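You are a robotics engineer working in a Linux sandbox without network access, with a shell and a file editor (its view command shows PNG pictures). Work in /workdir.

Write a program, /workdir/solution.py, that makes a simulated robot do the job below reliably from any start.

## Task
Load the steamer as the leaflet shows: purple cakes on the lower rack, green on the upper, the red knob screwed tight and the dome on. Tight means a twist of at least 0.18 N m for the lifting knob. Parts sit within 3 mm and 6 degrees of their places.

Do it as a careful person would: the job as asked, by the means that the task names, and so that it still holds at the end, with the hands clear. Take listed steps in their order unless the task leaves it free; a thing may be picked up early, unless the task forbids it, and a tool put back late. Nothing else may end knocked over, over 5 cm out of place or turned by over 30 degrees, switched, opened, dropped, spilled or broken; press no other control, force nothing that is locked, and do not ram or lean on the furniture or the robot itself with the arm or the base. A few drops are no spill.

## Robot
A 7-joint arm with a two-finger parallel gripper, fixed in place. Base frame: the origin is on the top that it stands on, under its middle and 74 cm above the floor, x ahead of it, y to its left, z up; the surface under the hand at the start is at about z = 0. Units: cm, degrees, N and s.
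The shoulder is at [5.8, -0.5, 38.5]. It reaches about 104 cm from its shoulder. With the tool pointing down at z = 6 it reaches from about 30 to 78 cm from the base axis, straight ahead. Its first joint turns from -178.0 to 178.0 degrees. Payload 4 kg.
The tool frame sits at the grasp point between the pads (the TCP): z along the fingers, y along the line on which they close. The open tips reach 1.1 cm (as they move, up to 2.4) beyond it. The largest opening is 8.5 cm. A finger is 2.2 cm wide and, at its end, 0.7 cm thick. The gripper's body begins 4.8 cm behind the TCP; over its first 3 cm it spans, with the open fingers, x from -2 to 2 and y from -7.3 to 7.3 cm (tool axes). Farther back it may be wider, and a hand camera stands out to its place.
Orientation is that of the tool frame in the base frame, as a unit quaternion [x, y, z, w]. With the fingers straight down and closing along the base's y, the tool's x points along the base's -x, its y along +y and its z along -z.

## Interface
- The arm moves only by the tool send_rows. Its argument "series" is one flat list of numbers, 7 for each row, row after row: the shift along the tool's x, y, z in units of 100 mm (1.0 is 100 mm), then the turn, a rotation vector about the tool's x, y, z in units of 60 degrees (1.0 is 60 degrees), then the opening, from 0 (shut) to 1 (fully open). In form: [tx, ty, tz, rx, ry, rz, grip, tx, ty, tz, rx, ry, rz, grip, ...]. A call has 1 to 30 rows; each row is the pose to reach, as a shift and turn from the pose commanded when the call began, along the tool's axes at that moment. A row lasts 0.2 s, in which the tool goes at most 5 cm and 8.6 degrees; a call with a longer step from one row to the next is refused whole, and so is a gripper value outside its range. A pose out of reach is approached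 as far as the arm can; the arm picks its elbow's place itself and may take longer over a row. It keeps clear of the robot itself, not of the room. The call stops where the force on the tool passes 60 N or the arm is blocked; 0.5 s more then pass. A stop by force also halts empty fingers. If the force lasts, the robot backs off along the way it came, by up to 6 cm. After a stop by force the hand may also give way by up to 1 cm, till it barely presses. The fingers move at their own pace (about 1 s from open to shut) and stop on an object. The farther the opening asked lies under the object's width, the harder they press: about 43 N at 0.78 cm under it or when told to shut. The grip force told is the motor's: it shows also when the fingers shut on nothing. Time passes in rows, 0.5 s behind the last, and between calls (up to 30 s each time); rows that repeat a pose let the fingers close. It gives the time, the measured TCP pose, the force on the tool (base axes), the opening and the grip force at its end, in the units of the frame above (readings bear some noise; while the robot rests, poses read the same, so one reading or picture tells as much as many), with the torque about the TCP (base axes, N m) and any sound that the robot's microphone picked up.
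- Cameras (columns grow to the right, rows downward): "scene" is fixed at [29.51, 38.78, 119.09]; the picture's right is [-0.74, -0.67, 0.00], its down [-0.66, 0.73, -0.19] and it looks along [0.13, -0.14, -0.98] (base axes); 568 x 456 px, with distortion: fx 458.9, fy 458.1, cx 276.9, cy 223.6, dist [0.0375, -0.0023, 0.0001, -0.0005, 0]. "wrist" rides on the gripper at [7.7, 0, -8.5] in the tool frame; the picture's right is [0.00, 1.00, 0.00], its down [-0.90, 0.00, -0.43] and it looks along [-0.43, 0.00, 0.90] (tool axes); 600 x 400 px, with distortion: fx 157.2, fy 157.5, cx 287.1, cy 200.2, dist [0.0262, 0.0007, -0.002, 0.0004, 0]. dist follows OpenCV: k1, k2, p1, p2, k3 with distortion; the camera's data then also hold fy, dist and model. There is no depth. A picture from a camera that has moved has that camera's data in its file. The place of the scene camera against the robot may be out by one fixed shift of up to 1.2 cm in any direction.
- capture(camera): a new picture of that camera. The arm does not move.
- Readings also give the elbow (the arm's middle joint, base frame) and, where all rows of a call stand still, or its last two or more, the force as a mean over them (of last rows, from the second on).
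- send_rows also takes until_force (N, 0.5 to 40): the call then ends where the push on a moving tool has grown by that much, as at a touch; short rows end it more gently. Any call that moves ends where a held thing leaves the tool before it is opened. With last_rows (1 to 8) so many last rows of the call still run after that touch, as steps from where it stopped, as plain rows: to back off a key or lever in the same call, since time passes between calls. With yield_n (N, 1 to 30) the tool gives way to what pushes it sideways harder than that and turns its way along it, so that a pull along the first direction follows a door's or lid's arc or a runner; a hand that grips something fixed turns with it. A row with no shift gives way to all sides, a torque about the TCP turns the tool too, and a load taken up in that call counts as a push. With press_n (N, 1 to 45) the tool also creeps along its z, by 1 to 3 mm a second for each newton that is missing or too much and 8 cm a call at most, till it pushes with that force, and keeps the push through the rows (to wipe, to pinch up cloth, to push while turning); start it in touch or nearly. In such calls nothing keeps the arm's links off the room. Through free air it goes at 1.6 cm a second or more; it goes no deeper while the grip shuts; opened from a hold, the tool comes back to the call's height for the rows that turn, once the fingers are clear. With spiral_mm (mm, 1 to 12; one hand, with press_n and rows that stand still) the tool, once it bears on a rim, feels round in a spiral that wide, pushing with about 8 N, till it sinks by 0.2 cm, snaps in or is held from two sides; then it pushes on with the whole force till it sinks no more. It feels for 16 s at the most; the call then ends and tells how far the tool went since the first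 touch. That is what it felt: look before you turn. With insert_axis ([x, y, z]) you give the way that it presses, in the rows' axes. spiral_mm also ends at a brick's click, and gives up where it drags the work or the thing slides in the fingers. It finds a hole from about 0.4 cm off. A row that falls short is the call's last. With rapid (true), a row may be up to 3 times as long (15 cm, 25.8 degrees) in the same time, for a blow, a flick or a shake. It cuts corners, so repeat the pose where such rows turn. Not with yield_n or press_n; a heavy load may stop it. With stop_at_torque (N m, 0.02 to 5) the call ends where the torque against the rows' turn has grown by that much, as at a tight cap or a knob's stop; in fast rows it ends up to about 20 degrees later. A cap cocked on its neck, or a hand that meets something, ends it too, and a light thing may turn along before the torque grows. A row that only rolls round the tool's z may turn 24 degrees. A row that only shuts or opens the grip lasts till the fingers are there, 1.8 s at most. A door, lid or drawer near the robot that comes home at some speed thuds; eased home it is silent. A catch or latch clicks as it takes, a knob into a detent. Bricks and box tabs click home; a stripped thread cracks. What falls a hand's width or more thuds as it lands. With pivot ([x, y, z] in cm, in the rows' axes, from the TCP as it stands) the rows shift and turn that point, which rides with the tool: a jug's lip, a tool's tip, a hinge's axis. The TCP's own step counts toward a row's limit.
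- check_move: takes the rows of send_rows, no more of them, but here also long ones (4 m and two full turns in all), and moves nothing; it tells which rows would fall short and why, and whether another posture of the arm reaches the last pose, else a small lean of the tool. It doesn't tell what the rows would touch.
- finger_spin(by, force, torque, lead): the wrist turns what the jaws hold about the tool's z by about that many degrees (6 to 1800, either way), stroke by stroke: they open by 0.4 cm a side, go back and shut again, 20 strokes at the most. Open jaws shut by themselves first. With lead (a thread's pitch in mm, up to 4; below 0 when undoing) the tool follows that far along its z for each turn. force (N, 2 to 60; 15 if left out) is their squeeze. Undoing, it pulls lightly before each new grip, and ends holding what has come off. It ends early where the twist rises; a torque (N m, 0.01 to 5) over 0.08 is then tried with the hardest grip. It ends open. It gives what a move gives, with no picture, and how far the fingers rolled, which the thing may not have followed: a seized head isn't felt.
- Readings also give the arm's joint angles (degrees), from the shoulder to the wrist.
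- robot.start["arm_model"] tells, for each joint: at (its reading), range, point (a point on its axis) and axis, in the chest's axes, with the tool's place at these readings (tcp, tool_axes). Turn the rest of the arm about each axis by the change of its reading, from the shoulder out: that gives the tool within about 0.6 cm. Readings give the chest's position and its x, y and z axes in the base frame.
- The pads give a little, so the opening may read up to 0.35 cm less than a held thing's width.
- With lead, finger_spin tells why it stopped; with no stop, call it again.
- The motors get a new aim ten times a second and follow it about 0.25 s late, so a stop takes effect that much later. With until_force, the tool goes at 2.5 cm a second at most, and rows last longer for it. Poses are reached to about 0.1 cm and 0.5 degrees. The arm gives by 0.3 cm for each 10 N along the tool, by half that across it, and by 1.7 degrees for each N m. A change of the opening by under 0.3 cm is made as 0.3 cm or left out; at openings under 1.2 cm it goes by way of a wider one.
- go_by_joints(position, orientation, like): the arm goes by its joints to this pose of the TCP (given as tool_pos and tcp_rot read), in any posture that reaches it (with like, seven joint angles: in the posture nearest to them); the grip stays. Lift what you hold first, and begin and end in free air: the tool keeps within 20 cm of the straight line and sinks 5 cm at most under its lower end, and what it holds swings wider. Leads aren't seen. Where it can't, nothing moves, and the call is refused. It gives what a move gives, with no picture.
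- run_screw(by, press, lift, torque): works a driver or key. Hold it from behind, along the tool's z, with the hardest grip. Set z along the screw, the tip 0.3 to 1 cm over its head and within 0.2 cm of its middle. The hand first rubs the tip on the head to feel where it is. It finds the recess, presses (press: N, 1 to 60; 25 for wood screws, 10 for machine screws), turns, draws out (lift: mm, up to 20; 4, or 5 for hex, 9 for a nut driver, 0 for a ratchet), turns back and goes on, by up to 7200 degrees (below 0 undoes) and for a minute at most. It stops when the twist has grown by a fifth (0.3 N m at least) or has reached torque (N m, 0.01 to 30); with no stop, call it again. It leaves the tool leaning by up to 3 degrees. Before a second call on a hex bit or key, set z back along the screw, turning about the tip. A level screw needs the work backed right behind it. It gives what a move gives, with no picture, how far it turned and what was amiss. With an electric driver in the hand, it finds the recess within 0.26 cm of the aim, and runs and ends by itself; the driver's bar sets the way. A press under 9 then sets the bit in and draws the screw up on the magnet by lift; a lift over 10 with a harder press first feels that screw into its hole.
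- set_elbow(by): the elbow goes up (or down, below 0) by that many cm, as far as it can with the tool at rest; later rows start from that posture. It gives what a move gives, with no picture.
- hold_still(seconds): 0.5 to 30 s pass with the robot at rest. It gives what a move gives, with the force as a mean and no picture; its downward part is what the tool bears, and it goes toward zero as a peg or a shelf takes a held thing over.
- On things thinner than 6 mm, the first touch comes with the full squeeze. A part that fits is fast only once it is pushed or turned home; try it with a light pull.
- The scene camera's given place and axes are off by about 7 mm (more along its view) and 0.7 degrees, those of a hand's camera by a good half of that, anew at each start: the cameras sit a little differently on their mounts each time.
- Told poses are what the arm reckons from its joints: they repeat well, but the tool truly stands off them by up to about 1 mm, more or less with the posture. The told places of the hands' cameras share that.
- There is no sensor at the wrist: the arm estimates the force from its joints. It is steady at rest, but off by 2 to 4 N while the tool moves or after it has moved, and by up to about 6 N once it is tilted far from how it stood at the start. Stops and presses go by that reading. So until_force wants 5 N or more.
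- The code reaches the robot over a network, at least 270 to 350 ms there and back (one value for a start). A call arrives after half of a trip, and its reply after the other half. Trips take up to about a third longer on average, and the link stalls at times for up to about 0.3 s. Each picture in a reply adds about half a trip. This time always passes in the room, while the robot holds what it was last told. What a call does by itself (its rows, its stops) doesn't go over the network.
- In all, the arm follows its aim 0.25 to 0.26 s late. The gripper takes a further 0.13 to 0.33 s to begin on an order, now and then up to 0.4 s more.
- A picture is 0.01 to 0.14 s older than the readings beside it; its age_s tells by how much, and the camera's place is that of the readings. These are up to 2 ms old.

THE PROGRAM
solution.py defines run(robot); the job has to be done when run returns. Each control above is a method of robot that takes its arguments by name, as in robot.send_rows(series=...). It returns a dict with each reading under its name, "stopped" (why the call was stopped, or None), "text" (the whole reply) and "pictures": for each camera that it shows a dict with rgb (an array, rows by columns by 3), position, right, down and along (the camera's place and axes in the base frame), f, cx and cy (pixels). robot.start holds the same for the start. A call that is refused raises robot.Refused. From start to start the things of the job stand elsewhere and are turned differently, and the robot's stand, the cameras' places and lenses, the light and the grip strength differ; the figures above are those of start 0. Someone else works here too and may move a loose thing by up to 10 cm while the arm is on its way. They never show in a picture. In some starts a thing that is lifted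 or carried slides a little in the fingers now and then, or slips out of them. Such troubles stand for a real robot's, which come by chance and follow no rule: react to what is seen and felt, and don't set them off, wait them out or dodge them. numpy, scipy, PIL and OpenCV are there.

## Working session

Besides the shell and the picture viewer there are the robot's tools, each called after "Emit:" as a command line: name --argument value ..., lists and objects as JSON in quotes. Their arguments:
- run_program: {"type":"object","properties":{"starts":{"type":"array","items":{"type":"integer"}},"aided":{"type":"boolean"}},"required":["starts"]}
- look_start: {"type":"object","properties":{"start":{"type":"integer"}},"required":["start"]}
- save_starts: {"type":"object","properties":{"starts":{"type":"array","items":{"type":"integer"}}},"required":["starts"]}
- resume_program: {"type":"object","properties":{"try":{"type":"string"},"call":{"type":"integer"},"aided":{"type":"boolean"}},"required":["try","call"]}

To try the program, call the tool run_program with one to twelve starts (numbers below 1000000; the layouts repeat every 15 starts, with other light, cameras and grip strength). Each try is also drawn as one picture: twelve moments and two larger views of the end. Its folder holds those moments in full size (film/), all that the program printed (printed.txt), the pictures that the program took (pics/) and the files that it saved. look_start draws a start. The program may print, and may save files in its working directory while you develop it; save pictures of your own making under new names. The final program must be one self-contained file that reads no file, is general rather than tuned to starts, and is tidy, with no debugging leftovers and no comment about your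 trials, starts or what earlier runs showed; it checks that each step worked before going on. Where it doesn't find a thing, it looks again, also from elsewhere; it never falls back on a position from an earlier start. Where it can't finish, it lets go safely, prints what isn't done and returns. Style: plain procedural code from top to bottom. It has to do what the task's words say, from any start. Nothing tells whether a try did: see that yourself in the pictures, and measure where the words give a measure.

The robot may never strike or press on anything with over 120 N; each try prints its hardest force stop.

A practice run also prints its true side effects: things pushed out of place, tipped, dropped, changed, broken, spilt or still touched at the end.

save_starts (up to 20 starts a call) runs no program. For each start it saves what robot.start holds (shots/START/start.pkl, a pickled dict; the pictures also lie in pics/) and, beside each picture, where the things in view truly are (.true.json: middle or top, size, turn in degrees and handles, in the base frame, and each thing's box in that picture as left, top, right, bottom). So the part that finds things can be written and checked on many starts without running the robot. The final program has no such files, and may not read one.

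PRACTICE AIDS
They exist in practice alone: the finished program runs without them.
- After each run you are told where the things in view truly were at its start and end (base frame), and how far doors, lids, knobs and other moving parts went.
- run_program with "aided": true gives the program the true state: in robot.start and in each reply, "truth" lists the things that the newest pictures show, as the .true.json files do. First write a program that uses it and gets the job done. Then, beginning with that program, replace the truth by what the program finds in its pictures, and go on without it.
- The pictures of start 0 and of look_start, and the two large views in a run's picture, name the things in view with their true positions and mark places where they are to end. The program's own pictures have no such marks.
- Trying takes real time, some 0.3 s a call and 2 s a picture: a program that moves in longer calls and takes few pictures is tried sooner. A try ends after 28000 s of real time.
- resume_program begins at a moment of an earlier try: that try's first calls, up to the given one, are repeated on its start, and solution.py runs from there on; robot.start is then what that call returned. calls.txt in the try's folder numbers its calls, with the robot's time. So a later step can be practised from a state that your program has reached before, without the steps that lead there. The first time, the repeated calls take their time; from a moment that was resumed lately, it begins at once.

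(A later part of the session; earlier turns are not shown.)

```bash
cd /workdir && ls dev dev/src && cat dev/mk.sh && wc -l dev/src/* && cat dev/src/g_job.py
```

```text
dev:
a.png
b.png
c1.py
c2.py
c3.py
cam.py
col.py
dbg.py
ed.py
exp_knob.py
fit.py
h1.py
h2.py
h3.py
h4.py
hand.py
k.py
lay.py
layp.png
leaf.py
leafp.png
lib0.py
lib1.py
m0.npy
m_scene_0.png
m_scene_12.png
m_scene_6.png
m_wrist_0.png
m_wrist_12.png
m_wrist_6.png
main.py
mk.sh
mont.py
off.py
p1.py
p2.py
p3.py
p4.py
p5.py
p6.py
p7.py
p8.py
p9.py
plate.py
q1.py
q2.py
q3.py
q4.py
q5.py
q6.py
slides.py
src
sum.py
t0.py
t1.py
t2.py
t3.py
t4.py
t5.py
t6.py
tr.sh
up.py

dev/src:
a_head.py
b_pic.py
c_find.py
d_move.py
e_survey.py
f_hand.py
g_job.py
z_run.py
#!/bin/bash
cd /workdir; cat dev/src/*.py > dev/main.py
if [ "$1" = clean ]; then cp dev/main.py solution.py; else cat dev/main.py dev/dbg.py > solution.py; fi
python3 -m pyflakes dev/main.py 2>/dev/null; python3 -m py_compile solution.py; wc -l dev/main.py
python3 - <<'F'
import ast,builtins
t=ast.parse(open('/workdir/solution.py').read());A=list(ast.walk(t))
fn={n.name for n in A if isinstance(n,(ast.FunctionDef,ast.ClassDef))}
defs=fn|{n.id for n in A if isinstance(n,ast.Name) and isinstance(n.ctx,ast.Store)}|{a.arg for a in A if isinstance(a,ast.arg)}|set(dir(builtins))|{(a.asname or a.name) for n in A if isinstance(n,(ast.Import,ast.ImportFrom)) for a in n.names}|{h.name for h in A if isinstance(h,ast.ExceptHandler)}
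used={n.id for n in A if isinstance(n,ast.Name) and isinstance(n.ctx,ast.Load)}
print('undefined',used-defs,'unused',fn-used-{'run','__init__','__getattr__'})
F
  148 dev/src/a_head.py
   97 dev/src/b_pic.py
  190 dev/src/c_find.py
  262 dev/src/d_move.py
  160 dev/src/e_survey.py
  209 dev/src/f_hand.py
  329 dev/src/g_job.py
   75 dev/src/z_run.py
 1470 total
# ---------------------------------------------------------------- the steamer

def racks():
    return [thing for thing in W.stack if thing.kind == "rack"]


def past_held(view):
    """A view with the held thing marked as hiding what is behind."""
    return without([view], [body_points(carried())] if W.held else [])[0]


def handle_yaw(views, pan):
    """The yaw, within a quarter turn of the pan's present one, at which its dark handles show."""
    yaws = yaw_of(pan) + np.arange(-90, 90, 2)
    pads = np.array([(x, y, 3.6) for x in (-11.7, -11.1, 11.1, 11.7) for y in np.linspace(-2, 2, 9)])
    points = np.array([pan.place + pads @ turned(yaw).T for yaw in yaws])
    return yaws[(colour_share(views, "black", points)[0] - colour_share(views, "table", points)[0]).mean(1).argmax()]


def measure_pan():
    """Measure the pan from all round; what is in it goes with it."""
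    pan = W.stack[0]
    for _ in range(3):
        before = copy_of(pan)
        high = [body_points(thing) for thing in W.stack[1:] if thing.place[2] > 8]
        views = views_round(pan, [(turn, -6 if high else 4, 19.5 if high else 18.5) for turn in (-130, -45, 45, 130)])
        rims = without(views, high)
        found = fit(rims, pan, (1, 1, 0, 0, 0, 0), (8, 6, 4))
        found = fit(rims, new_thing("pan", found.place, handle_yaw(rims, found)), (1, 1, 0, 0, 0, 3))
        dbg("pan", len(views), found.place, yaw_of(found), found.quality)
        if found.quality > 0.5:
            pan.place, pan.axes = found.place, found.axes
        elif not high:
            relocate(pan, views[-2:])
        turn = pan.axes @ before.axes.T
        for thing in W.stack[1:]:
            thing.place, thing.axes = pan.place + turn @ (thing.place - before.place), turn @ thing.axes
        if found.quality > 0.5:
            return
    raise Trouble("the pan cannot be measured")


def inspect(face):
    """Look into the steamer, and make sure of its place and of its top rack's yaw; gives the view."""
    pan, held = W.stack[0], W.held
    top = racks()[-1] if racks() else pan
    back = max(7.5, radius_of(held.kind) + 4) if held else 7.5
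    for first in (True, False):
        hand = viewpoint(pan.place, face, back, ROD + 1.8 + (held.grip_place[2] if held else 2.4), sorted(FACES, key=abs))
        if hand is None:
            raise Trouble("there is no room to look into the steamer")
        travel(hand)
        view = past_held(look())
        found = best_of(fit([view], copy_of(top, axes=turned(turn) @ top.axes), (0.2, 0.2, 0, 0, 0, 3)) for turn in (0, -6, 6))
        dbg("inspect", top.kind, found.place, found.place - top.place, tilt_of(found), wrap(yaw_of(found) - yaw_of(pan), 72) * (top is not pan), found.quality)
        if found.quality > 0.3 and apart(found.place, pan.place) < 0.3:
            if top is not pan:
                top.axes = found.axes
            break
        if first:
            measure_pan()
    return view


def free_faces(place, opening):
    """The faces with which the hand has room to go down to a TCP place and open there."""
    faces = heading(place) + FACES
    return [face for face in faces if reachable(stance(place, place[2], face), 0.5)
            and clearance([stance(place, place[2] + rise, face) for rise in (0, 2, 4, 7)], opening).min() > 0.1]


def over_rod(face):
    """Bring the held thing over the rod."""
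    inspect(face)
    travel(holding(at(W.stack[0].place, ROD + 1.8), face))
    trust_grip()
    shift(holding(at(W.stack[0].place, ROD + 0.7), face), 0.5)


def feel_for_hole(width):
    note(W.robot.send_rows(series=rows_for([hand_now()] * 2), press_n=6, spiral_mm=width))


def slide_on_rod(face, z):
    """Thread the held thing on the rod, feeling for the bore where it catches, and lower it toward its seat's height.

    It goes no lower than keeps the gripper's body off the rod's top.
    """
    over_rod(face)
    low = max(z + 0.1, ROD - 4.7 - W.held.grip_place[2])
    for _ in range(5):
        touched = carried().place[2] > ROD - 2 and lower_to(ROD - 2.2, 0.2) or lower_to(low, 0.6)
        if not touched or carried().place[2] < low + 0.4:
            return
        feel_for_hole(4 if carried().place[2] > ROD - 0.6 else 2)
        if carried().place[2] < low + 0.4:
            return
    raise Trouble(f"the {W.held.kind} does not go on the rod")


def leave(seat, opening):
    """Let go of the held thing, which has reached its seat, and lift the hand out of the steamer."""
    thing = carried()
    thing.place, thing.axes, W.held = seat, turned(yaw_of(thing)), None
    W.stack.append(thing)
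    set_fingers(opening)
    shift(stance(hand_now(), max(ROD + 4.2, hand_now()[2] + 4), *hand_now()[3:]), 1.5)


def load_spacer(z):
    pan = W.stack[0]
    if W.stack[-1].kind != "spacer":
        take("spacer")
        slide_on_rod(heading(pan.place), z)
        leave(at(pan.place, z), 3.2)
    view = inspect(heading(pan.place))
    dark = colour_share([view], "black", W.stack[-1].place + circle(0.85, 3.1, 24)[None])[0].mean()
    dbg("spacer dark", dark)
    if dark < 0.4:
        W.stack.pop()
        raise Trouble("the spacer is not on the rod")


def turn_due(rack):
    """The turn that would bring a rack to the yaw that it is to have in the pan."""
    return wrap(yaw_of(W.stack[0]) + rack.pan_yaw - yaw_of(rack), 72)


def turn_rack():
    """Turn the rack, held on the rod, to its yaw."""
    for _ in range(3):
        check_grip()
        off = turn_due(carried())
        if abs(off) < 0.7:
            return
        shift(hand_now() + [0, 0, 0, off, 0])


def true_rack():
    """Make sure that the top rack has its yaw; if not, turn it by its hub."""
    pan, rack = W.stack[0], racks()[-1]
    seat = at(pan.place, rack.place[2])
    for _ in range(3):
        if abs(turn_due(rack)) < 1.7:
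            return
        face = heading(seat) + wrap(yaw_of(rack) - heading(seat), 45)
        hand = stance(seat, max(seat[2] + 3.4, ROD - 4.7), face)
        set_fingers(3.2)
        travel(stance(hand, ROD + 4.2, face))
        grip(rack, hand)
        try:
            turn_rack()
        finally:
            rack.place, rack.axes, W.held = seat, turned(yaw_of(carried() if W.held else rack)), None
        set_fingers(3.2)
        shift(stance(hand_now(), ROD + 4.2, *hand_now()[3:]), 1.5)
        inspect(face)
    raise Trouble("the rack does not stay as it is turned")


def load_rack(z, yaw):
    pan = W.stack[0]
    if W.stack[-1].kind != "rack":
        rack = take("rack")
        rack.pan_yaw = yaw
        trust_grip()
        face = heading(pan.place)
        slide_on_rod(face + wrap(yaw_of(pan) + yaw - held_yaw() - face, 72), z)
        turn_rack()
        leave(at(pan.place, z), 3.2)
    inspect(hand_now()[3])
    true_rack()


def seat_of(index, turn=0.0):
    """The place of a cake in a hole of the top rack, were that turned by so much."""
    rack = racks()[-1]
    return rack.place + turned(turn) @ rack.axes @ (HOLES[index] - SUNK * UP)


def seat_cake(index, face):
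    """Lower the held cake into a hole from above it, with its strip along the pan's handles.

    The rack turns freely on the rod and follows the cup, so the aim lies toward where the hole belongs.
    """
    seat = seat_of(index, np.clip(turn_due(racks()[-1]), -1.3, 1.3))
    shift(holding(seat + 4.5 * UP, face))
    trust_grip()
    face += wrap(yaw_of(W.stack[0]) - yaw_of(carried()), 180)
    shift(holding(seat + 2.2 * UP, face))
    if lower_to(seat[2] + 0.4, 0.3) and carried().place[2] > seat[2] + 0.8:
        raise Trouble("the cake does not go into its hole")
    racks()[-1].cakes += 1
    leave(seat, 5.6)


def load_cake(kind, index):
    pan, rack = W.stack[0], racks()[-1]
    faces = free_faces(seat_of(index) + 3.9 * UP, 5.6)

    def faces_for(yaw):
        """The free faces that turn a cake, held with this yaw, along the pan's handles; the easiest first."""
        fitting = [face + off for face in faces for off in [wrap(yaw_of(pan) - yaw - face, 180)] if abs(off) < 5.5]
        return sorted(fitting, key=lambda face: abs(face - heading(pan.place)))

    if rack.cakes == index:
        take(kind, lambda yaw: bool(faces_for(yaw)))
        face = faces_for(held_yaw())[0]
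        inspect(face)
        travel(holding(at(seat_of(index), ROD + 1.8), face))
        seat_cake(index, face)
    for limit in (4, 4.5, 5):
        cake, view = W.stack[-1], inspect(hand_now()[3])
        found = fit_cake(view, copy_of(cake, place=seat_of(index)), (0.3, 0.3, 0.1, 0, 0, 5))
        off = wrap(yaw_of(found) + turn_due(rack) - yaw_of(pan), 180)
        dbg("seated", found.place - seat_of(index), off, found.quality)
        if found.quality < 0.4 or apart(found.place, seat_of(index)) > 0.3:
            raise Trouble("the cake does not sit in its hole")
        true_rack()
        if abs(off) < limit:
            return
        face = min(faces, key=lambda face: abs(wrap(face - hand_now()[3])))
        cake.place, cake.axes = seat_of(index), turned(yaw_of(pan) + off - turn_due(rack))
        hand = raised(grasp_stance(cake, face, 0), 0.45)
        set_fingers(5.6)
        travel(stance(hand, ROD + 4.2, face))
        grip(cake, hand)
        W.stack.pop()
        rack.cakes -= 1
        shift(raised(hand, 2), 0.5)
        seat_cake(index, face)
    raise Trouble("the cake does not stay as it is turned")


def start_thread():
    """Set the held knob on the rod and give it a part of a turn, till a light pull shows that the thread has it."""
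    for width in (0, 3, 4):
        if not lower_to(ROD - 1.2, 0.1):
            break
        if width:
            feel_for_hole(width)
        dbg("knob at", carried().place)
        note(W.robot.send_rows(series=rows_for([hand_now() - [0, 0, 0, turn, 0] for turn in range(5, 41, 5)]), press_n=5))
        low = hand_now()
        note(W.robot.send_rows(series=rows_for([raised(low, rise) for rise in (0.2, 0.4, 0.6, 0.6)])))
        dbg("pull", hand_now()[2] - low[2], W.reading["contact_force"])
        if hand_now()[2] < low[2] + 0.3:
            note(W.robot.send_rows(series=[0, 0, 0.05, 0, 0, 0, W.opening / WIDEST]))
            return
    raise Trouble("the knob does not find the thread")


def spin_knob():
    """Turn the knob down its thread, two turns at most; tells whether the twist rose to the one asked for."""
    if W.reading["finger_gap"] > 2:
        note(W.robot.finger_spin(by=720, force=15, torque=0.33, lead=1.25))
        W.opening = W.reading["finger_gap"]
    return "twist" in (W.reading["stopped"] or "")


def screw_knob():
    pan = W.stack[0]
    face, seat = heading(pan.place) - 60, at(pan.place, 12.4)
    if W.stack[-1].kind != "knob":
        take("knob")
        over_rod(face)
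        start_thread()
        W.stack.append(carried())
        W.held = None
    else:
        hand = grasp_stance(W.stack[-1], face, 0)
        set_fingers(GRIPS["knob"][3])
        travel(raised(hand, 4))
        shift(hand, 0.5, guard=10)
    knob = W.stack[-1]
    tight = any(spin_knob() for _ in range(5)) and spin_knob()
    set_fingers(GRIPS["knob"][3])
    shift(raised(hand_now(), 4), 1.0)
    view = inspect(face)
    found = fit([view], copy_of(knob, place=at(pan.place, seat[2]), axes=np.eye(3)), (0.2, 0.2, 0.4, 0, 0, 0))
    dbg("knob seated", found.place - seat, found.quality)
    if found.quality < 0.5:
        W.stack.pop()
        raise Trouble("the knob is not on the rod")
    knob.place, knob.axes = found.place, found.axes
    if not tight or found.place[2] > seat[2] + 0.4:
        raise Trouble("the knob is not screwed tight")


def seat_dome(face):
    """Lower the held dome, from over the pan, on to the ledge inside its rim."""
    pan = W.stack[0]
    for _ in range(3):
        trust_grip()
        shift(holding(at(pan.place, carried().place[2] - 0.8), face))
        if carried().place[2] > 6:
            lower_to(5.5, 1.0)
        if lower_to(3.0, 0.2) and carried().place[2] > 3.9:
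            feel_for_hole(5)
        dbg("dome at", carried().place)
        if carried().place[2] < 3.9:
            return leave(at(pan.place, 3.4), GRIPS["dome"][3])
        shift(raised(hand_now(), 3), 1.0)
    raise Trouble("the dome does not go into the pan")


def put_dome():
    pan = W.stack[0]
    face = heading(pan.place)
    if W.stack[-1].kind != "dome":
        take("dome")
        travel(holding(at(pan.place, 16.8), face))
        seat_dome(face)
    for _ in range(3):
        dome = W.stack[-1]
        set_fingers(GRIPS["dome"][3])
        travel(raised(grasp_stance(dome, face, 0), 5))
        found = fit([look()], dome, (0.3, 0.3, 0.3, 2, 2, 0))
        dbg("dome seated", found.place - dome.place, tilt_of(found), found.quality)
        if found.quality > 0.3 and np.linalg.norm(found.place - dome.place) < 0.5 and tilt_of(found) < 2:
            return
        dome.place, dome.axes = found.place, found.axes
        grip(dome, grasp_stance(dome, face, 0))
        W.stack.pop()
        shift(raised(hand_now(), 3), 1.0)
        seat_dome(face)
    raise Trouble("the dome does not sit in the pan")
```

```bash
cd /workdir && cat dev/src/a_head.py dev/src/b_pic.py dev/src/c_find.py
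```

```text
"""Load the rice cake steamer as its leaflet shows.

The order is: spacer, lower rack, five purple cakes, spacer, upper rack, five green cakes,
red knob, dome. All is found with the cameras. Units are cm, degrees and N, in the base frame.
The hand's attitude is given by its face (the compass direction of the tool's x, where the
camera sits) and its lean (how far the fingers tip from straight down toward that side).
"""
import cv2
import numpy as np
from scipy.spatial.transform import Rotation

# The robot
SHOULDER = np.array([6.0, 0.0, 38.5])
UPPER_ARM, FOREARM, HAND = 42.08, 31.43, 30.95
WIDEST = 8.5
UP = np.array([0.0, 0.0, 1.0])
STAND = np.array([(0, 0, 11, 7), (6, 0, 5, 45), (-5, 18, 4, 150)], float)  # foot, first link and mast
PLATE = np.array([(1, 0, 0, 12), (-1, 0, 0, 9), (0, 1, 0, 22.5), (0, -1, 0, 12), (0, 0, 1, 10), (0, 0, -1, -7)], float)


class Trouble(Exception):
    """A step cannot be done."""


class Record:
    """A bag of named values."""

    def __init__(self, **values):
        vars(self).update(values)


def copy_of(record, **changes):
    return Record(**{**vars(record), **changes})


# What the program knows so far; run() fills it in.
W = Record()


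# ---------------------------------------------------------------- geometry

def wrap(angle, period=360.0):
    return (angle + period / 2) % period - period / 2


def toward(angle):
    """Level unit vector(s) in a compass direction."""
    a = np.radians(angle)
    return np.stack([np.cos(a), np.sin(a), 0 * a], -1)


def bearing(vector):
    return np.degrees(np.arctan2(vector[1], vector[0]))


def at(place, z):
    return np.array([place[0], place[1], z], float)


def apart(a, b):
    """Level distance."""
    return np.hypot(a[0] - b[0], a[1] - b[1])


def circle(radius, z, count):
    return radius * toward(np.arange(count) * 360.0 / count) + z * UP


def attitude(face, lean=0.0):
    return Rotation.from_euler("ZY", [face, -lean], degrees=True).as_matrix() * [1, -1, -1]


def ramp(value, zero, one):
    return np.clip((value - zero) / (one - zero), 0, 1)


def fingertip(gap):
    """How far the tips reach beyond the TCP at this opening."""
    return 2.47 - 0.0235 * (gap - 0.9) ** 2


# How each kind shows from above: colour, height, radius of its core, radii of a ring round it
# that should not have that colour, and how much that ring counts.
SPOTS = {"pan": [("grey", 4.45, 10.0, 10.8, 12.3, 1.0), ("bright", 4.45, 10.0, 10.8, 12.3, 1.0)],
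         "dome": [("black", 14.5, 1.4, 3.2, 4.4, 1.0), ("grey", 7.0, 9.0, 12.0, 14.0, 0.5)],
         "rack": [("grey", 0.2, 8.2, 8.8, 9.9, 1.0)],
         "spacer": [("black", 1.7, 0.8, 2.2, 3.1, 2.0)],
         "knob": [("red", 2.0, 1.2, 2.4, 3.3, 2.0)],
         "purple cake": [("purple", 2.6, 1.9, 3.0, 3.8, 1.5)],
         "green cake": [("green", 2.6, 1.9, 3.0, 3.8, 1.5)]}

# The kinds as convex solids of revolution, each given by rings (radius, height).
CUP = [[(1.7, 0), (1.95, 1.3)], [(2.28, 1.3), (2.36, 2.5), (1.9, 3.15), (1.45, 3.52), (0.75, 3.75), (0, 3.8)]]
SOLIDS = {"pan": [[(9.3, 0), (10.3, 4.45)], [(0.4, 4.45), (0.4, 13.4)]],
          "dome": [[(9.35, 0), (9.35, 8.75), (8.55, 9.7), (7.67, 10.7), (6.1, 11.5), (4, 12.1)],
                   [(2.0, 12.3), (2.0, 12.6)], [(1.75, 13.7), (1.75, 14.95)]],
          "rack": [[(8.37, 0), (8.37, 0.2)], [(1.1, 0.2), (1.1, 2.3)]],
          "spacer": [[(1.1, 0), (1.1, 2.9), (0.94, 3.1)]],
          "knob": [[(1.1, 0), (1.29, 0.5), (1.57, 2.2), (1.44, 2.4)]],
          "purple cake": CUP, "green cake": CUP}
LEAFLET = np.array([(-1, 0, 0, 0), (1, 0, 0, 19.3), (0, 0, 1, 26.5), (-0.866, 0, 0.5, 0.3)])  # its profile, as planes
ROD = 13.4  # the height of the rod's top
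SUNK = 1.3  # how far a cake's cup hangs below its rack
HOLES = 5.6 * toward(90 + 72 * np.array([0, 2, 4, 1, 3]))  # in an order that keeps a rack in balance

# How each kind is gripped: height of the grasp point, how far that lies beyond the TCP,
# the width there, and the openings before and in the grip.
GRIPS = {"dome": (14.5, 0.7, 3.5, 5.8, 2.8), "rack": (1.7, 1.4, 2.25, 4.2, 1.6), "spacer": (2.3, 1.3, 2.1, 4.0, 1.6),
         "knob": (1.95, 1.2, 3.15, 5.0, 2.7), "purple cake": (2.05, 1.4, 4.65, 6.0, 4.2), "green cake": (2.05, 1.4, 4.65, 6.0, 4.2)}

# The kit in the order of the search: kind, number, and the least score that counts as found.
KIT = [("pan", 1, 0.52), ("dome", 1, 0.5), ("rack", 2, 0.45), ("purple cake", 5, 0.5), ("green cake", 5, 0.5),
       ("knob", 1, 0.55), ("spacer", 2, 0.45)]


def turned(angle):
    return Rotation.from_euler("z", angle, degrees=True).as_matrix()


def new_thing(kind, place, yaw=0.0):
    """A thing's place is the middle of its underside."""
    return Record(kind=kind, place=np.array(place, float), axes=turned(yaw), fitted=False, cakes=0)


def yaw_of(thing):
    return bearing(thing.axes[:, 0])


def tilt_of(thing):
    return np.degrees(np.arccos(min(thing.axes[2, 2], 1.0)))


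def radius_of(kind):
    return max(r for solid in SOLIDS[kind] for r, _ in solid)


def body_points(thing):
    return thing.place + np.vstack([circle(r, z, 24) for solid in SOLIDS[thing.kind] for r, z in solid]) @ thing.axes.T


def posts_of(thing):
    """Upright cylinders (x, y, radius, top) that enclose a thing."""
    posts = [(*thing.place[:2], r, thing.place[2] + z) for solid in SOLIDS[thing.kind] for r, z in solid[1:]]
    if thing.kind == "pan":
        posts += [(*(thing.place + thing.axes @ (x, y, 0))[:2], 1.9, 3.7) for x in (-10.8, 10.8) for y in (-1, 1)]
    return posts


# ---------------------------------------------------------------- pictures

def log_colour(rgb):
    """Red against green, blue against green, and brightness, all as logarithms."""
    red, green, blue = cv2.split(np.log(cv2.GaussianBlur(rgb.astype(np.float32), (0, 0), 0.9) + 8))
    return red - green, blue - green, (red + green + blue) / 3


def table_tint(rgb):
    """The colour of the blue table top in this camera."""
    a, b, light = log_colour(rgb)
    lit = light > np.log(45)
    bluest = lit & (b - a > np.percentile((b - a)[lit], 80))
    return np.median(a[bluest]), np.median(b[bluest])


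def make_view(picture, tint):
    """A picture with its camera and, for each colour, a map of how well the pixels match it."""
    a, b, light = log_colour(picture["rgb"])
    a, b = a - tint[0], b - tint[1]
    off = np.hypot(a, b)
    table = ramp(off, 0.13, 0.07)
    grey = (1 - table) * ramp(np.hypot(a - 0.16, b + 0.16), 0.3, 0.2)
    lit, weight = (cv2.resize(cv2.GaussianBlur(cv2.resize(image, (75, 50), interpolation=cv2.INTER_AREA), (0, 0), 2.5), a.shape[::-1])
                   for image in ((table + 0.003) * light, table + 0.003))
    shade = lit / weight - light  # how much darker than the table near by
    axes = np.c_[picture["right"], picture["down"], picture["along"]]
    return Record(
        origin=np.array(picture["position"], float), axes=Rotation.from_matrix(axes).as_matrix(),
        focal=np.array([picture["f"], picture["fy"]]), middle=np.array([picture["cx"], picture["cy"]]),
        dist=picture["dist"], clear=np.ones_like(a), on_hand=False,
        smooth=np.sqrt(cv2.GaussianBlur(picture["rgb"].astype(np.float32), (0, 0), 0.6) + 4),
        colours={
            "table": table,
            "grey": grey,
            "bright": grey * ramp(shade, 0.0, -0.3),
            "floor": ramp(a, 0.28, 0.38) * ramp(b, 0.0, -0.06),
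            "green": ramp(-b - abs(a), 0.28, 0.45),
            "purple": ramp(a, 0.2, 0.33) * ramp(b, -0.02, 0.1),
            "red": ramp(a, 0.4, 0.55) * ramp(b, 0.1, 0.0) * ramp(b, -0.7, -0.5),
            "black": ramp(shade, 0.15, 0.55) * ramp(off, 0.45, 0.35) * (1 - 0.6 * table)})


def camera(view, mount=None):
    """Place and axes of a view's camera, with the hand camera's mounting error taken out."""
    if not view.on_hand:
        return view.origin, view.axes
    mount = W.mount if mount is None else mount
    return view.origin + view.axes @ mount[:3], view.axes @ Rotation.from_rotvec(mount[3:], degrees=True).as_matrix()


def project(view, points, mount=None):
    """Pixels of points; those behind or far beside the camera fall outside the picture."""
    origin, axes = camera(view, mount)
    local = (points - origin) @ axes
    x, y = (np.clip(local[..., i] / np.maximum(local[..., 2], 1e-3), -3, 3) for i in (0, 1))
    k1, k2, p1, p2 = view.dist[:4]
    r2 = x * x + y * y
    k = 1 + k1 * np.minimum(r2, 6) + k2 * np.minimum(r2, 6) ** 2
    bent = np.stack([x * k + 2 * p1 * x * y + p2 * (r2 + 2 * x * x), y * k + p1 * (r2 + 2 * y * y) + 2 * p2 * x * y], -1)
    return bent * view.focal + view.middle


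def sample(image, pixels):
    """Values of an image at a 2-D array of pixels; zero outside."""
    return cv2.remap(image, pixels.astype(np.float32), None, cv2.INTER_LINEAR)


def level_grid(middle, half, step):
    """Points of a square on the table; rows run along y and columns along x."""
    line = np.arange(-half, half + step / 2, step)
    x, y = np.meshgrid(middle[0] + line, middle[1] + line)
    return np.stack([x, y, 0 * x], -1)


def colour_share(views, colour, grid):
    """For each grid point, the share of the views that see this colour there, and how many see it."""
    total, count = 0, 0
    for view in views:
        pixels = project(view, grid)
        seen = sample(view.clear, pixels)
        total, count = total + seen * sample(view.colours[colour], pixels), count + seen
    return total / np.maximum(count, 1e-3), count


def find_table(views):
    """Corners of the convex outline round the robot and the table top, as far as that has been seen."""
    grid = level_grid((50, 0), 100, 1.0)
    share, _ = colour_share(views, "table", grid)
    mask = cv2.morphologyEx((share > 0.45).astype(np.uint8), cv2.MORPH_OPEN, np.ones((4, 4), np.uint8))
    _, labels, stats, _ = cv2.connectedComponentsWithStats(mask)
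    areas = stats[1:, cv2.CC_STAT_AREA]
    top = np.isin(labels, 1 + np.flatnonzero(areas > 0.2 * areas.max()))
    outline = cv2.convexHull(np.vstack([grid[top], SHOULDER + circle(17, 0, 12)])[:, :2].astype(np.float32))
    return cv2.approxPolyDP(outline, 1.0, True)[:, 0].astype(float)


# ---------------------------------------------------------------- finding things

def ring_filter(inner, outer, step):
    line = np.arange(-int(outer / step), int(outer / step) + 1) * step
    radius = np.hypot(*np.meshgrid(line, line))
    ring = ((radius >= inner) & (radius <= outer)).astype(np.float32)
    return ring / ring.sum()


def spot_score(views, grid, colour, z, core, inner, outer, strict):
    points, step = grid + z * UP, grid[0, 1, 0] - grid[0, 0, 0]
    total, weights = 0, 0
    for view in views:
        pixels = project(view, points)
        seen = sample(view.clear, pixels)
        match = seen * sample(view.colours[colour], pixels)
        (hit, inside), (spill, around) = ([cv2.filter2D(image, -1, ring_filter(*radii, step)) for image in (match, seen)]
                                          for radii in ((0, core), (inner, outer)))
        sight = camera(view)[0] - points
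        weight = ramp(inside, 0.4, 0.9) * ramp(around, 0.1, 0.4) * (sight[..., 2] / np.linalg.norm(sight, axis=-1)) ** 4
        total = total + weight * (hit / (inside + 1e-3) - strict * spill / (around + 1e-3))
        weights = weights + weight
    return total / (weights + 0.04)


def evidence(views, kind, grid):
    """For each grid point, how much the views look as if a thing of this kind stood there (up to 1)."""
    return np.mean([spot_score(views, grid, *spot) for spot in SPOTS[kind]], 0)


def peaks(score, grid, count, spacing):
    """The best few places of a score map, with their scores."""
    score, found = score.copy(), []
    for _ in range(count):
        best = np.unravel_index(score.argmax(), score.shape)
        away = np.linalg.norm(grid - grid[best], axis=-1)
        weight = np.maximum(score - 0.8 * score[best], 0) * (away < spacing / 2) + 1e-9 * (away == 0)
        found.append(((grid * weight[..., None]).sum((0, 1)) / weight.sum(), float(score[best])))
        score[away < spacing] = -1
    return found


def on_table(grid, margin):
    mask = np.zeros(grid.shape[:2], np.uint8)
    step = grid[0, 1, 0] - grid[0, 0, 0]
    cv2.fillConvexPoly(mask, np.round((W.table - grid[0, 0, :2]) / step).astype(np.int32), 1)
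    return (cv2.distanceTransform(mask, cv2.DIST_L2, 3) * step > margin) & (block_distance(grid + 8 * UP, PLATE) > -1)


def hide(view, points, margin):
    """Mark the outline of some points as hidden in a view."""
    origin, axes = camera(view)
    points = ((points[:, None] + points) / 2).reshape(-1, 3) if len(points) < 12 else points
    points = points[(points - origin) @ axes[:, 2] > 0.3]
    if len(points) < 3:
        return
    outline = cv2.convexHull(np.round(project(view, points)).astype(np.int32))
    cv2.fillConvexPoly(view.clear, outline, 0)
    if margin:
        cv2.polylines(view.clear, [outline], True, 0, 2 * margin)


def without(views, bodies):
    """Copies of views in which some bodies, each given by points, are marked as hiding what is behind."""
    copies = [copy_of(view, clear=view.clear.copy()) for view in views]
    for view in copies:
        for points in bodies:
            hide(view, points, 2)
    return copies


# ---------------------------------------------------------------- measuring by edges

def solids_of(kind):
    return [np.vstack([circle(r, z, 48) for r, z in solid]) for solid in SOLIDS[kind]]


def shape(thing):
    """The convex parts whose outlines show, lowest first, each with 1 (a body), -1 (a hole) or 0 (a bright line)."""
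    if thing.kind == "leaflet":
        return [(np.array([(x, y, z) for x, z in ((0, 0.4), (14.9, 26.2)) for y in (-21, 21)]), 1)]
    if thing.kind == "pan":
        handle = np.array([(x, y, z) for x in (9, 12.2) for y in (-2.25, 2.25) for z in (3.1, 3.6)])
        return [(handle, 1), (handle * [-1, 1, 1], 1), (circle(10.3, 4.45, 90), 1)]
    if thing.kind == "rack":
        cakes = [hole - SUNK * UP + solids_of("green cake")[1] for hole in HOLES[:thing.cakes]]
        return ([(circle(8.37, 0.15, 90), 1)] + [(hole + circle(2.05, 0.15, 36), -1) for hole in HOLES[thing.cakes:]]
                + [(points, 1) for points in solids_of("rack")[1:] + cakes])
    parts = [(points, 1) for points in solids_of(thing.kind)]
    if thing.kind == "dome":
        parts.insert(1, (circle(9.37, 0.75, 90), 0))
    if "cake" in thing.kind:
        parts.append((np.array([(x, y, z) for x in (-0.9, 0.9) for y in (-0.17, 0.17) for z in (3.77, 3.85)]), 1))
    return parts


def outline(view, parts, place, axes, mount):
    """Rows of (point in the thing's frame, pixel, normal in the picture, is it a line) along the visible outline."""
    rows = np.zeros((0, 8))
    for points, sign in parts:
        pixels = project(view, place + points @ axes.T, mount)
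        corners = cv2.convexHull(pixels.astype(np.float32), returnPoints=False)[:, 0]
        ring = np.c_[points, pixels][np.r_[corners, corners[0]]]
        sides = np.diff(ring, axis=0)
        lengths = np.hypot(sides[:, 3], sides[:, 4]) + 1e-9
        normals = np.c_[sides[:, 4], -sides[:, 3]] / lengths[:, None]
        rows = rows[((rows[:, None, 3:5] - ring[:-1, 3:]) * normals).sum(-1).max(1) > 1]
        run = np.r_[0, np.cumsum(lengths)]
        steps = np.arange(0.5, run[-1], 1.5)
        k = np.searchsorted(run, steps) - 1
        spots = ring[k, :3] + sides[k, :3] * ((steps - run[k]) / lengths[k])[:, None]
        rows = np.vstack([rows, np.c_[spots, project(view, place + spots @ axes.T, mount), (sign or 1) * normals[k], 0 * k + (sign == 0)]])
    return rows[sample(view.clear, rows[None, :, 3:5])[0] > 0.99] if len(rows) else rows


def snap(view, rows, reach):
    """Move outline pixels to the best edge or line within reach; those without one are dropped."""
    if not len(rows):
        return rows
    steps = np.arange(-reach - 0.5, reach + 0.51, 0.5)

    def across(image, offset):
        return sample(image, rows[:, None, 3:5] + (steps + offset)[:, None] * rows[:, None, 5:7])

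    edge = np.linalg.norm(across(view.smooth, 0.5) - across(view.smooth, -0.5), axis=2)
    line = (2 * across(view.smooth, 0) - across(view.smooth, -2) - across(view.smooth, 2)).mean(2)
    onto_table = np.maximum(across(view.colours["table"], 2) - across(view.colours["table"], -1), 0)[:, 1:-1]
    strength = np.where(rows[:, 7:], line, edge)
    before, here, after = strength[:, :-2], strength[:, 1:-1], strength[:, 2:]
    crest = (here >= before) & (here > after) & (here > 0.35)
    merit = crest * here * (1 + 6 * onto_table) * np.exp(-0.5 * (steps[1:-1] / reach) ** 2)
    best = np.arange(len(rows)), merit.argmax(1)
    offset = steps[1:-1] + 0.25 * (before - after) / np.minimum(before - 2 * here + after, -1e-6)
    return np.c_[rows[:, :3], rows[:, 3:5] + offset[best][:, None] * rows[:, 5:7], rows[:, 5:]][crest[best]]


def fit(views, thing, spread, reaches=(4, 3, 2, 2), face=0.0, mount_spread=(0, 0)):
    """A copy of the thing, moved so that its outline lies on the pictures' edges.

    The spread tells how far it may be off along and about the axes of a level frame turned to the face.
    The copy's quality is the share of its outline that has an edge under it.
    """
    parts, frame = shape(thing), turned(face)
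    spread = np.r_[spread, np.repeat(mount_spread, 3), 0.2]  # the last lets bright things look a little larger
    free = np.diag(spread)[spread > 0]

    def state(u):
        x = u @ free
        turn = Rotation.from_rotvec(frame @ x[3:6], degrees=True).as_matrix()
        return thing.place + frame @ x[:3], turn @ thing.axes, W.mount + x[6:12], x[12]

    def misses(u):
        place, axes, mount, swell = state(u)
        return np.concatenate([((project(view, place + rows[:, :3] @ axes.T, mount) - rows[:, 3:5]) * rows[:, 5:7]).sum(1) + swell
                               for view, rows in zip(views, edges)])

    u = np.zeros(len(free))
    for reach in reaches:
        lines = [outline(view, parts, *state(u)[:3]) for view in views]
        edges = [snap(view, rows, reach) for view, rows in zip(views, lines)]
        for _ in range(3):
            miss = misses(u)
            slopes = np.array([misses(u + 1e-3 * unit) - miss for unit in np.eye(len(u))]) / 1e-3
            weighted = slopes / (1 + (4 * miss / reach) ** 2)
            u = u - np.linalg.solve(weighted @ slopes.T + np.eye(len(u)), weighted @ miss + u)
    place, axes, mount, _ = state(u)
    quality = (abs(misses(u)) < 0.7).sum() / (sum(map(len, lines)) + 5)
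    return copy_of(thing, place=place, axes=axes, mount=mount, quality=quality)


def best_of(fits):
    return max(fits, key=lambda found: found.quality)


def fit_any_yaw(views, thing, spread, period, **options):
    """The best of the fits that begin at yaws all round."""
    rough = best_of(fit(views, new_thing(thing.kind, thing.place, yaw), spread, (5, 3)) for yaw in np.arange(0, period, 9))
    return fit(views, rough, spread, **options)


def strip_direction(view, cake):
    """The direction of the yellow strip on a cake."""
    grid = level_grid((0, 0), 1, 0.05)
    grid = grid[np.linalg.norm(grid, axis=-1) < 0.95]
    red = sample(view.smooth, project(view, cake.place + (grid + 3.8 * UP) @ cake.axes.T)[None])[0] @ [1, -0.5, -0.5]
    weight = ramp(red, *(np.median(red) + np.array([0.35, 0.7]) * (red.max() - np.median(red) + 1e-3))) + 1e-9
    along = np.linalg.eigh(np.cov(grid[:, :2].T, aweights=weight))[1][:, 1]
    return bearing(cake.axes[:, :2] @ along)
```

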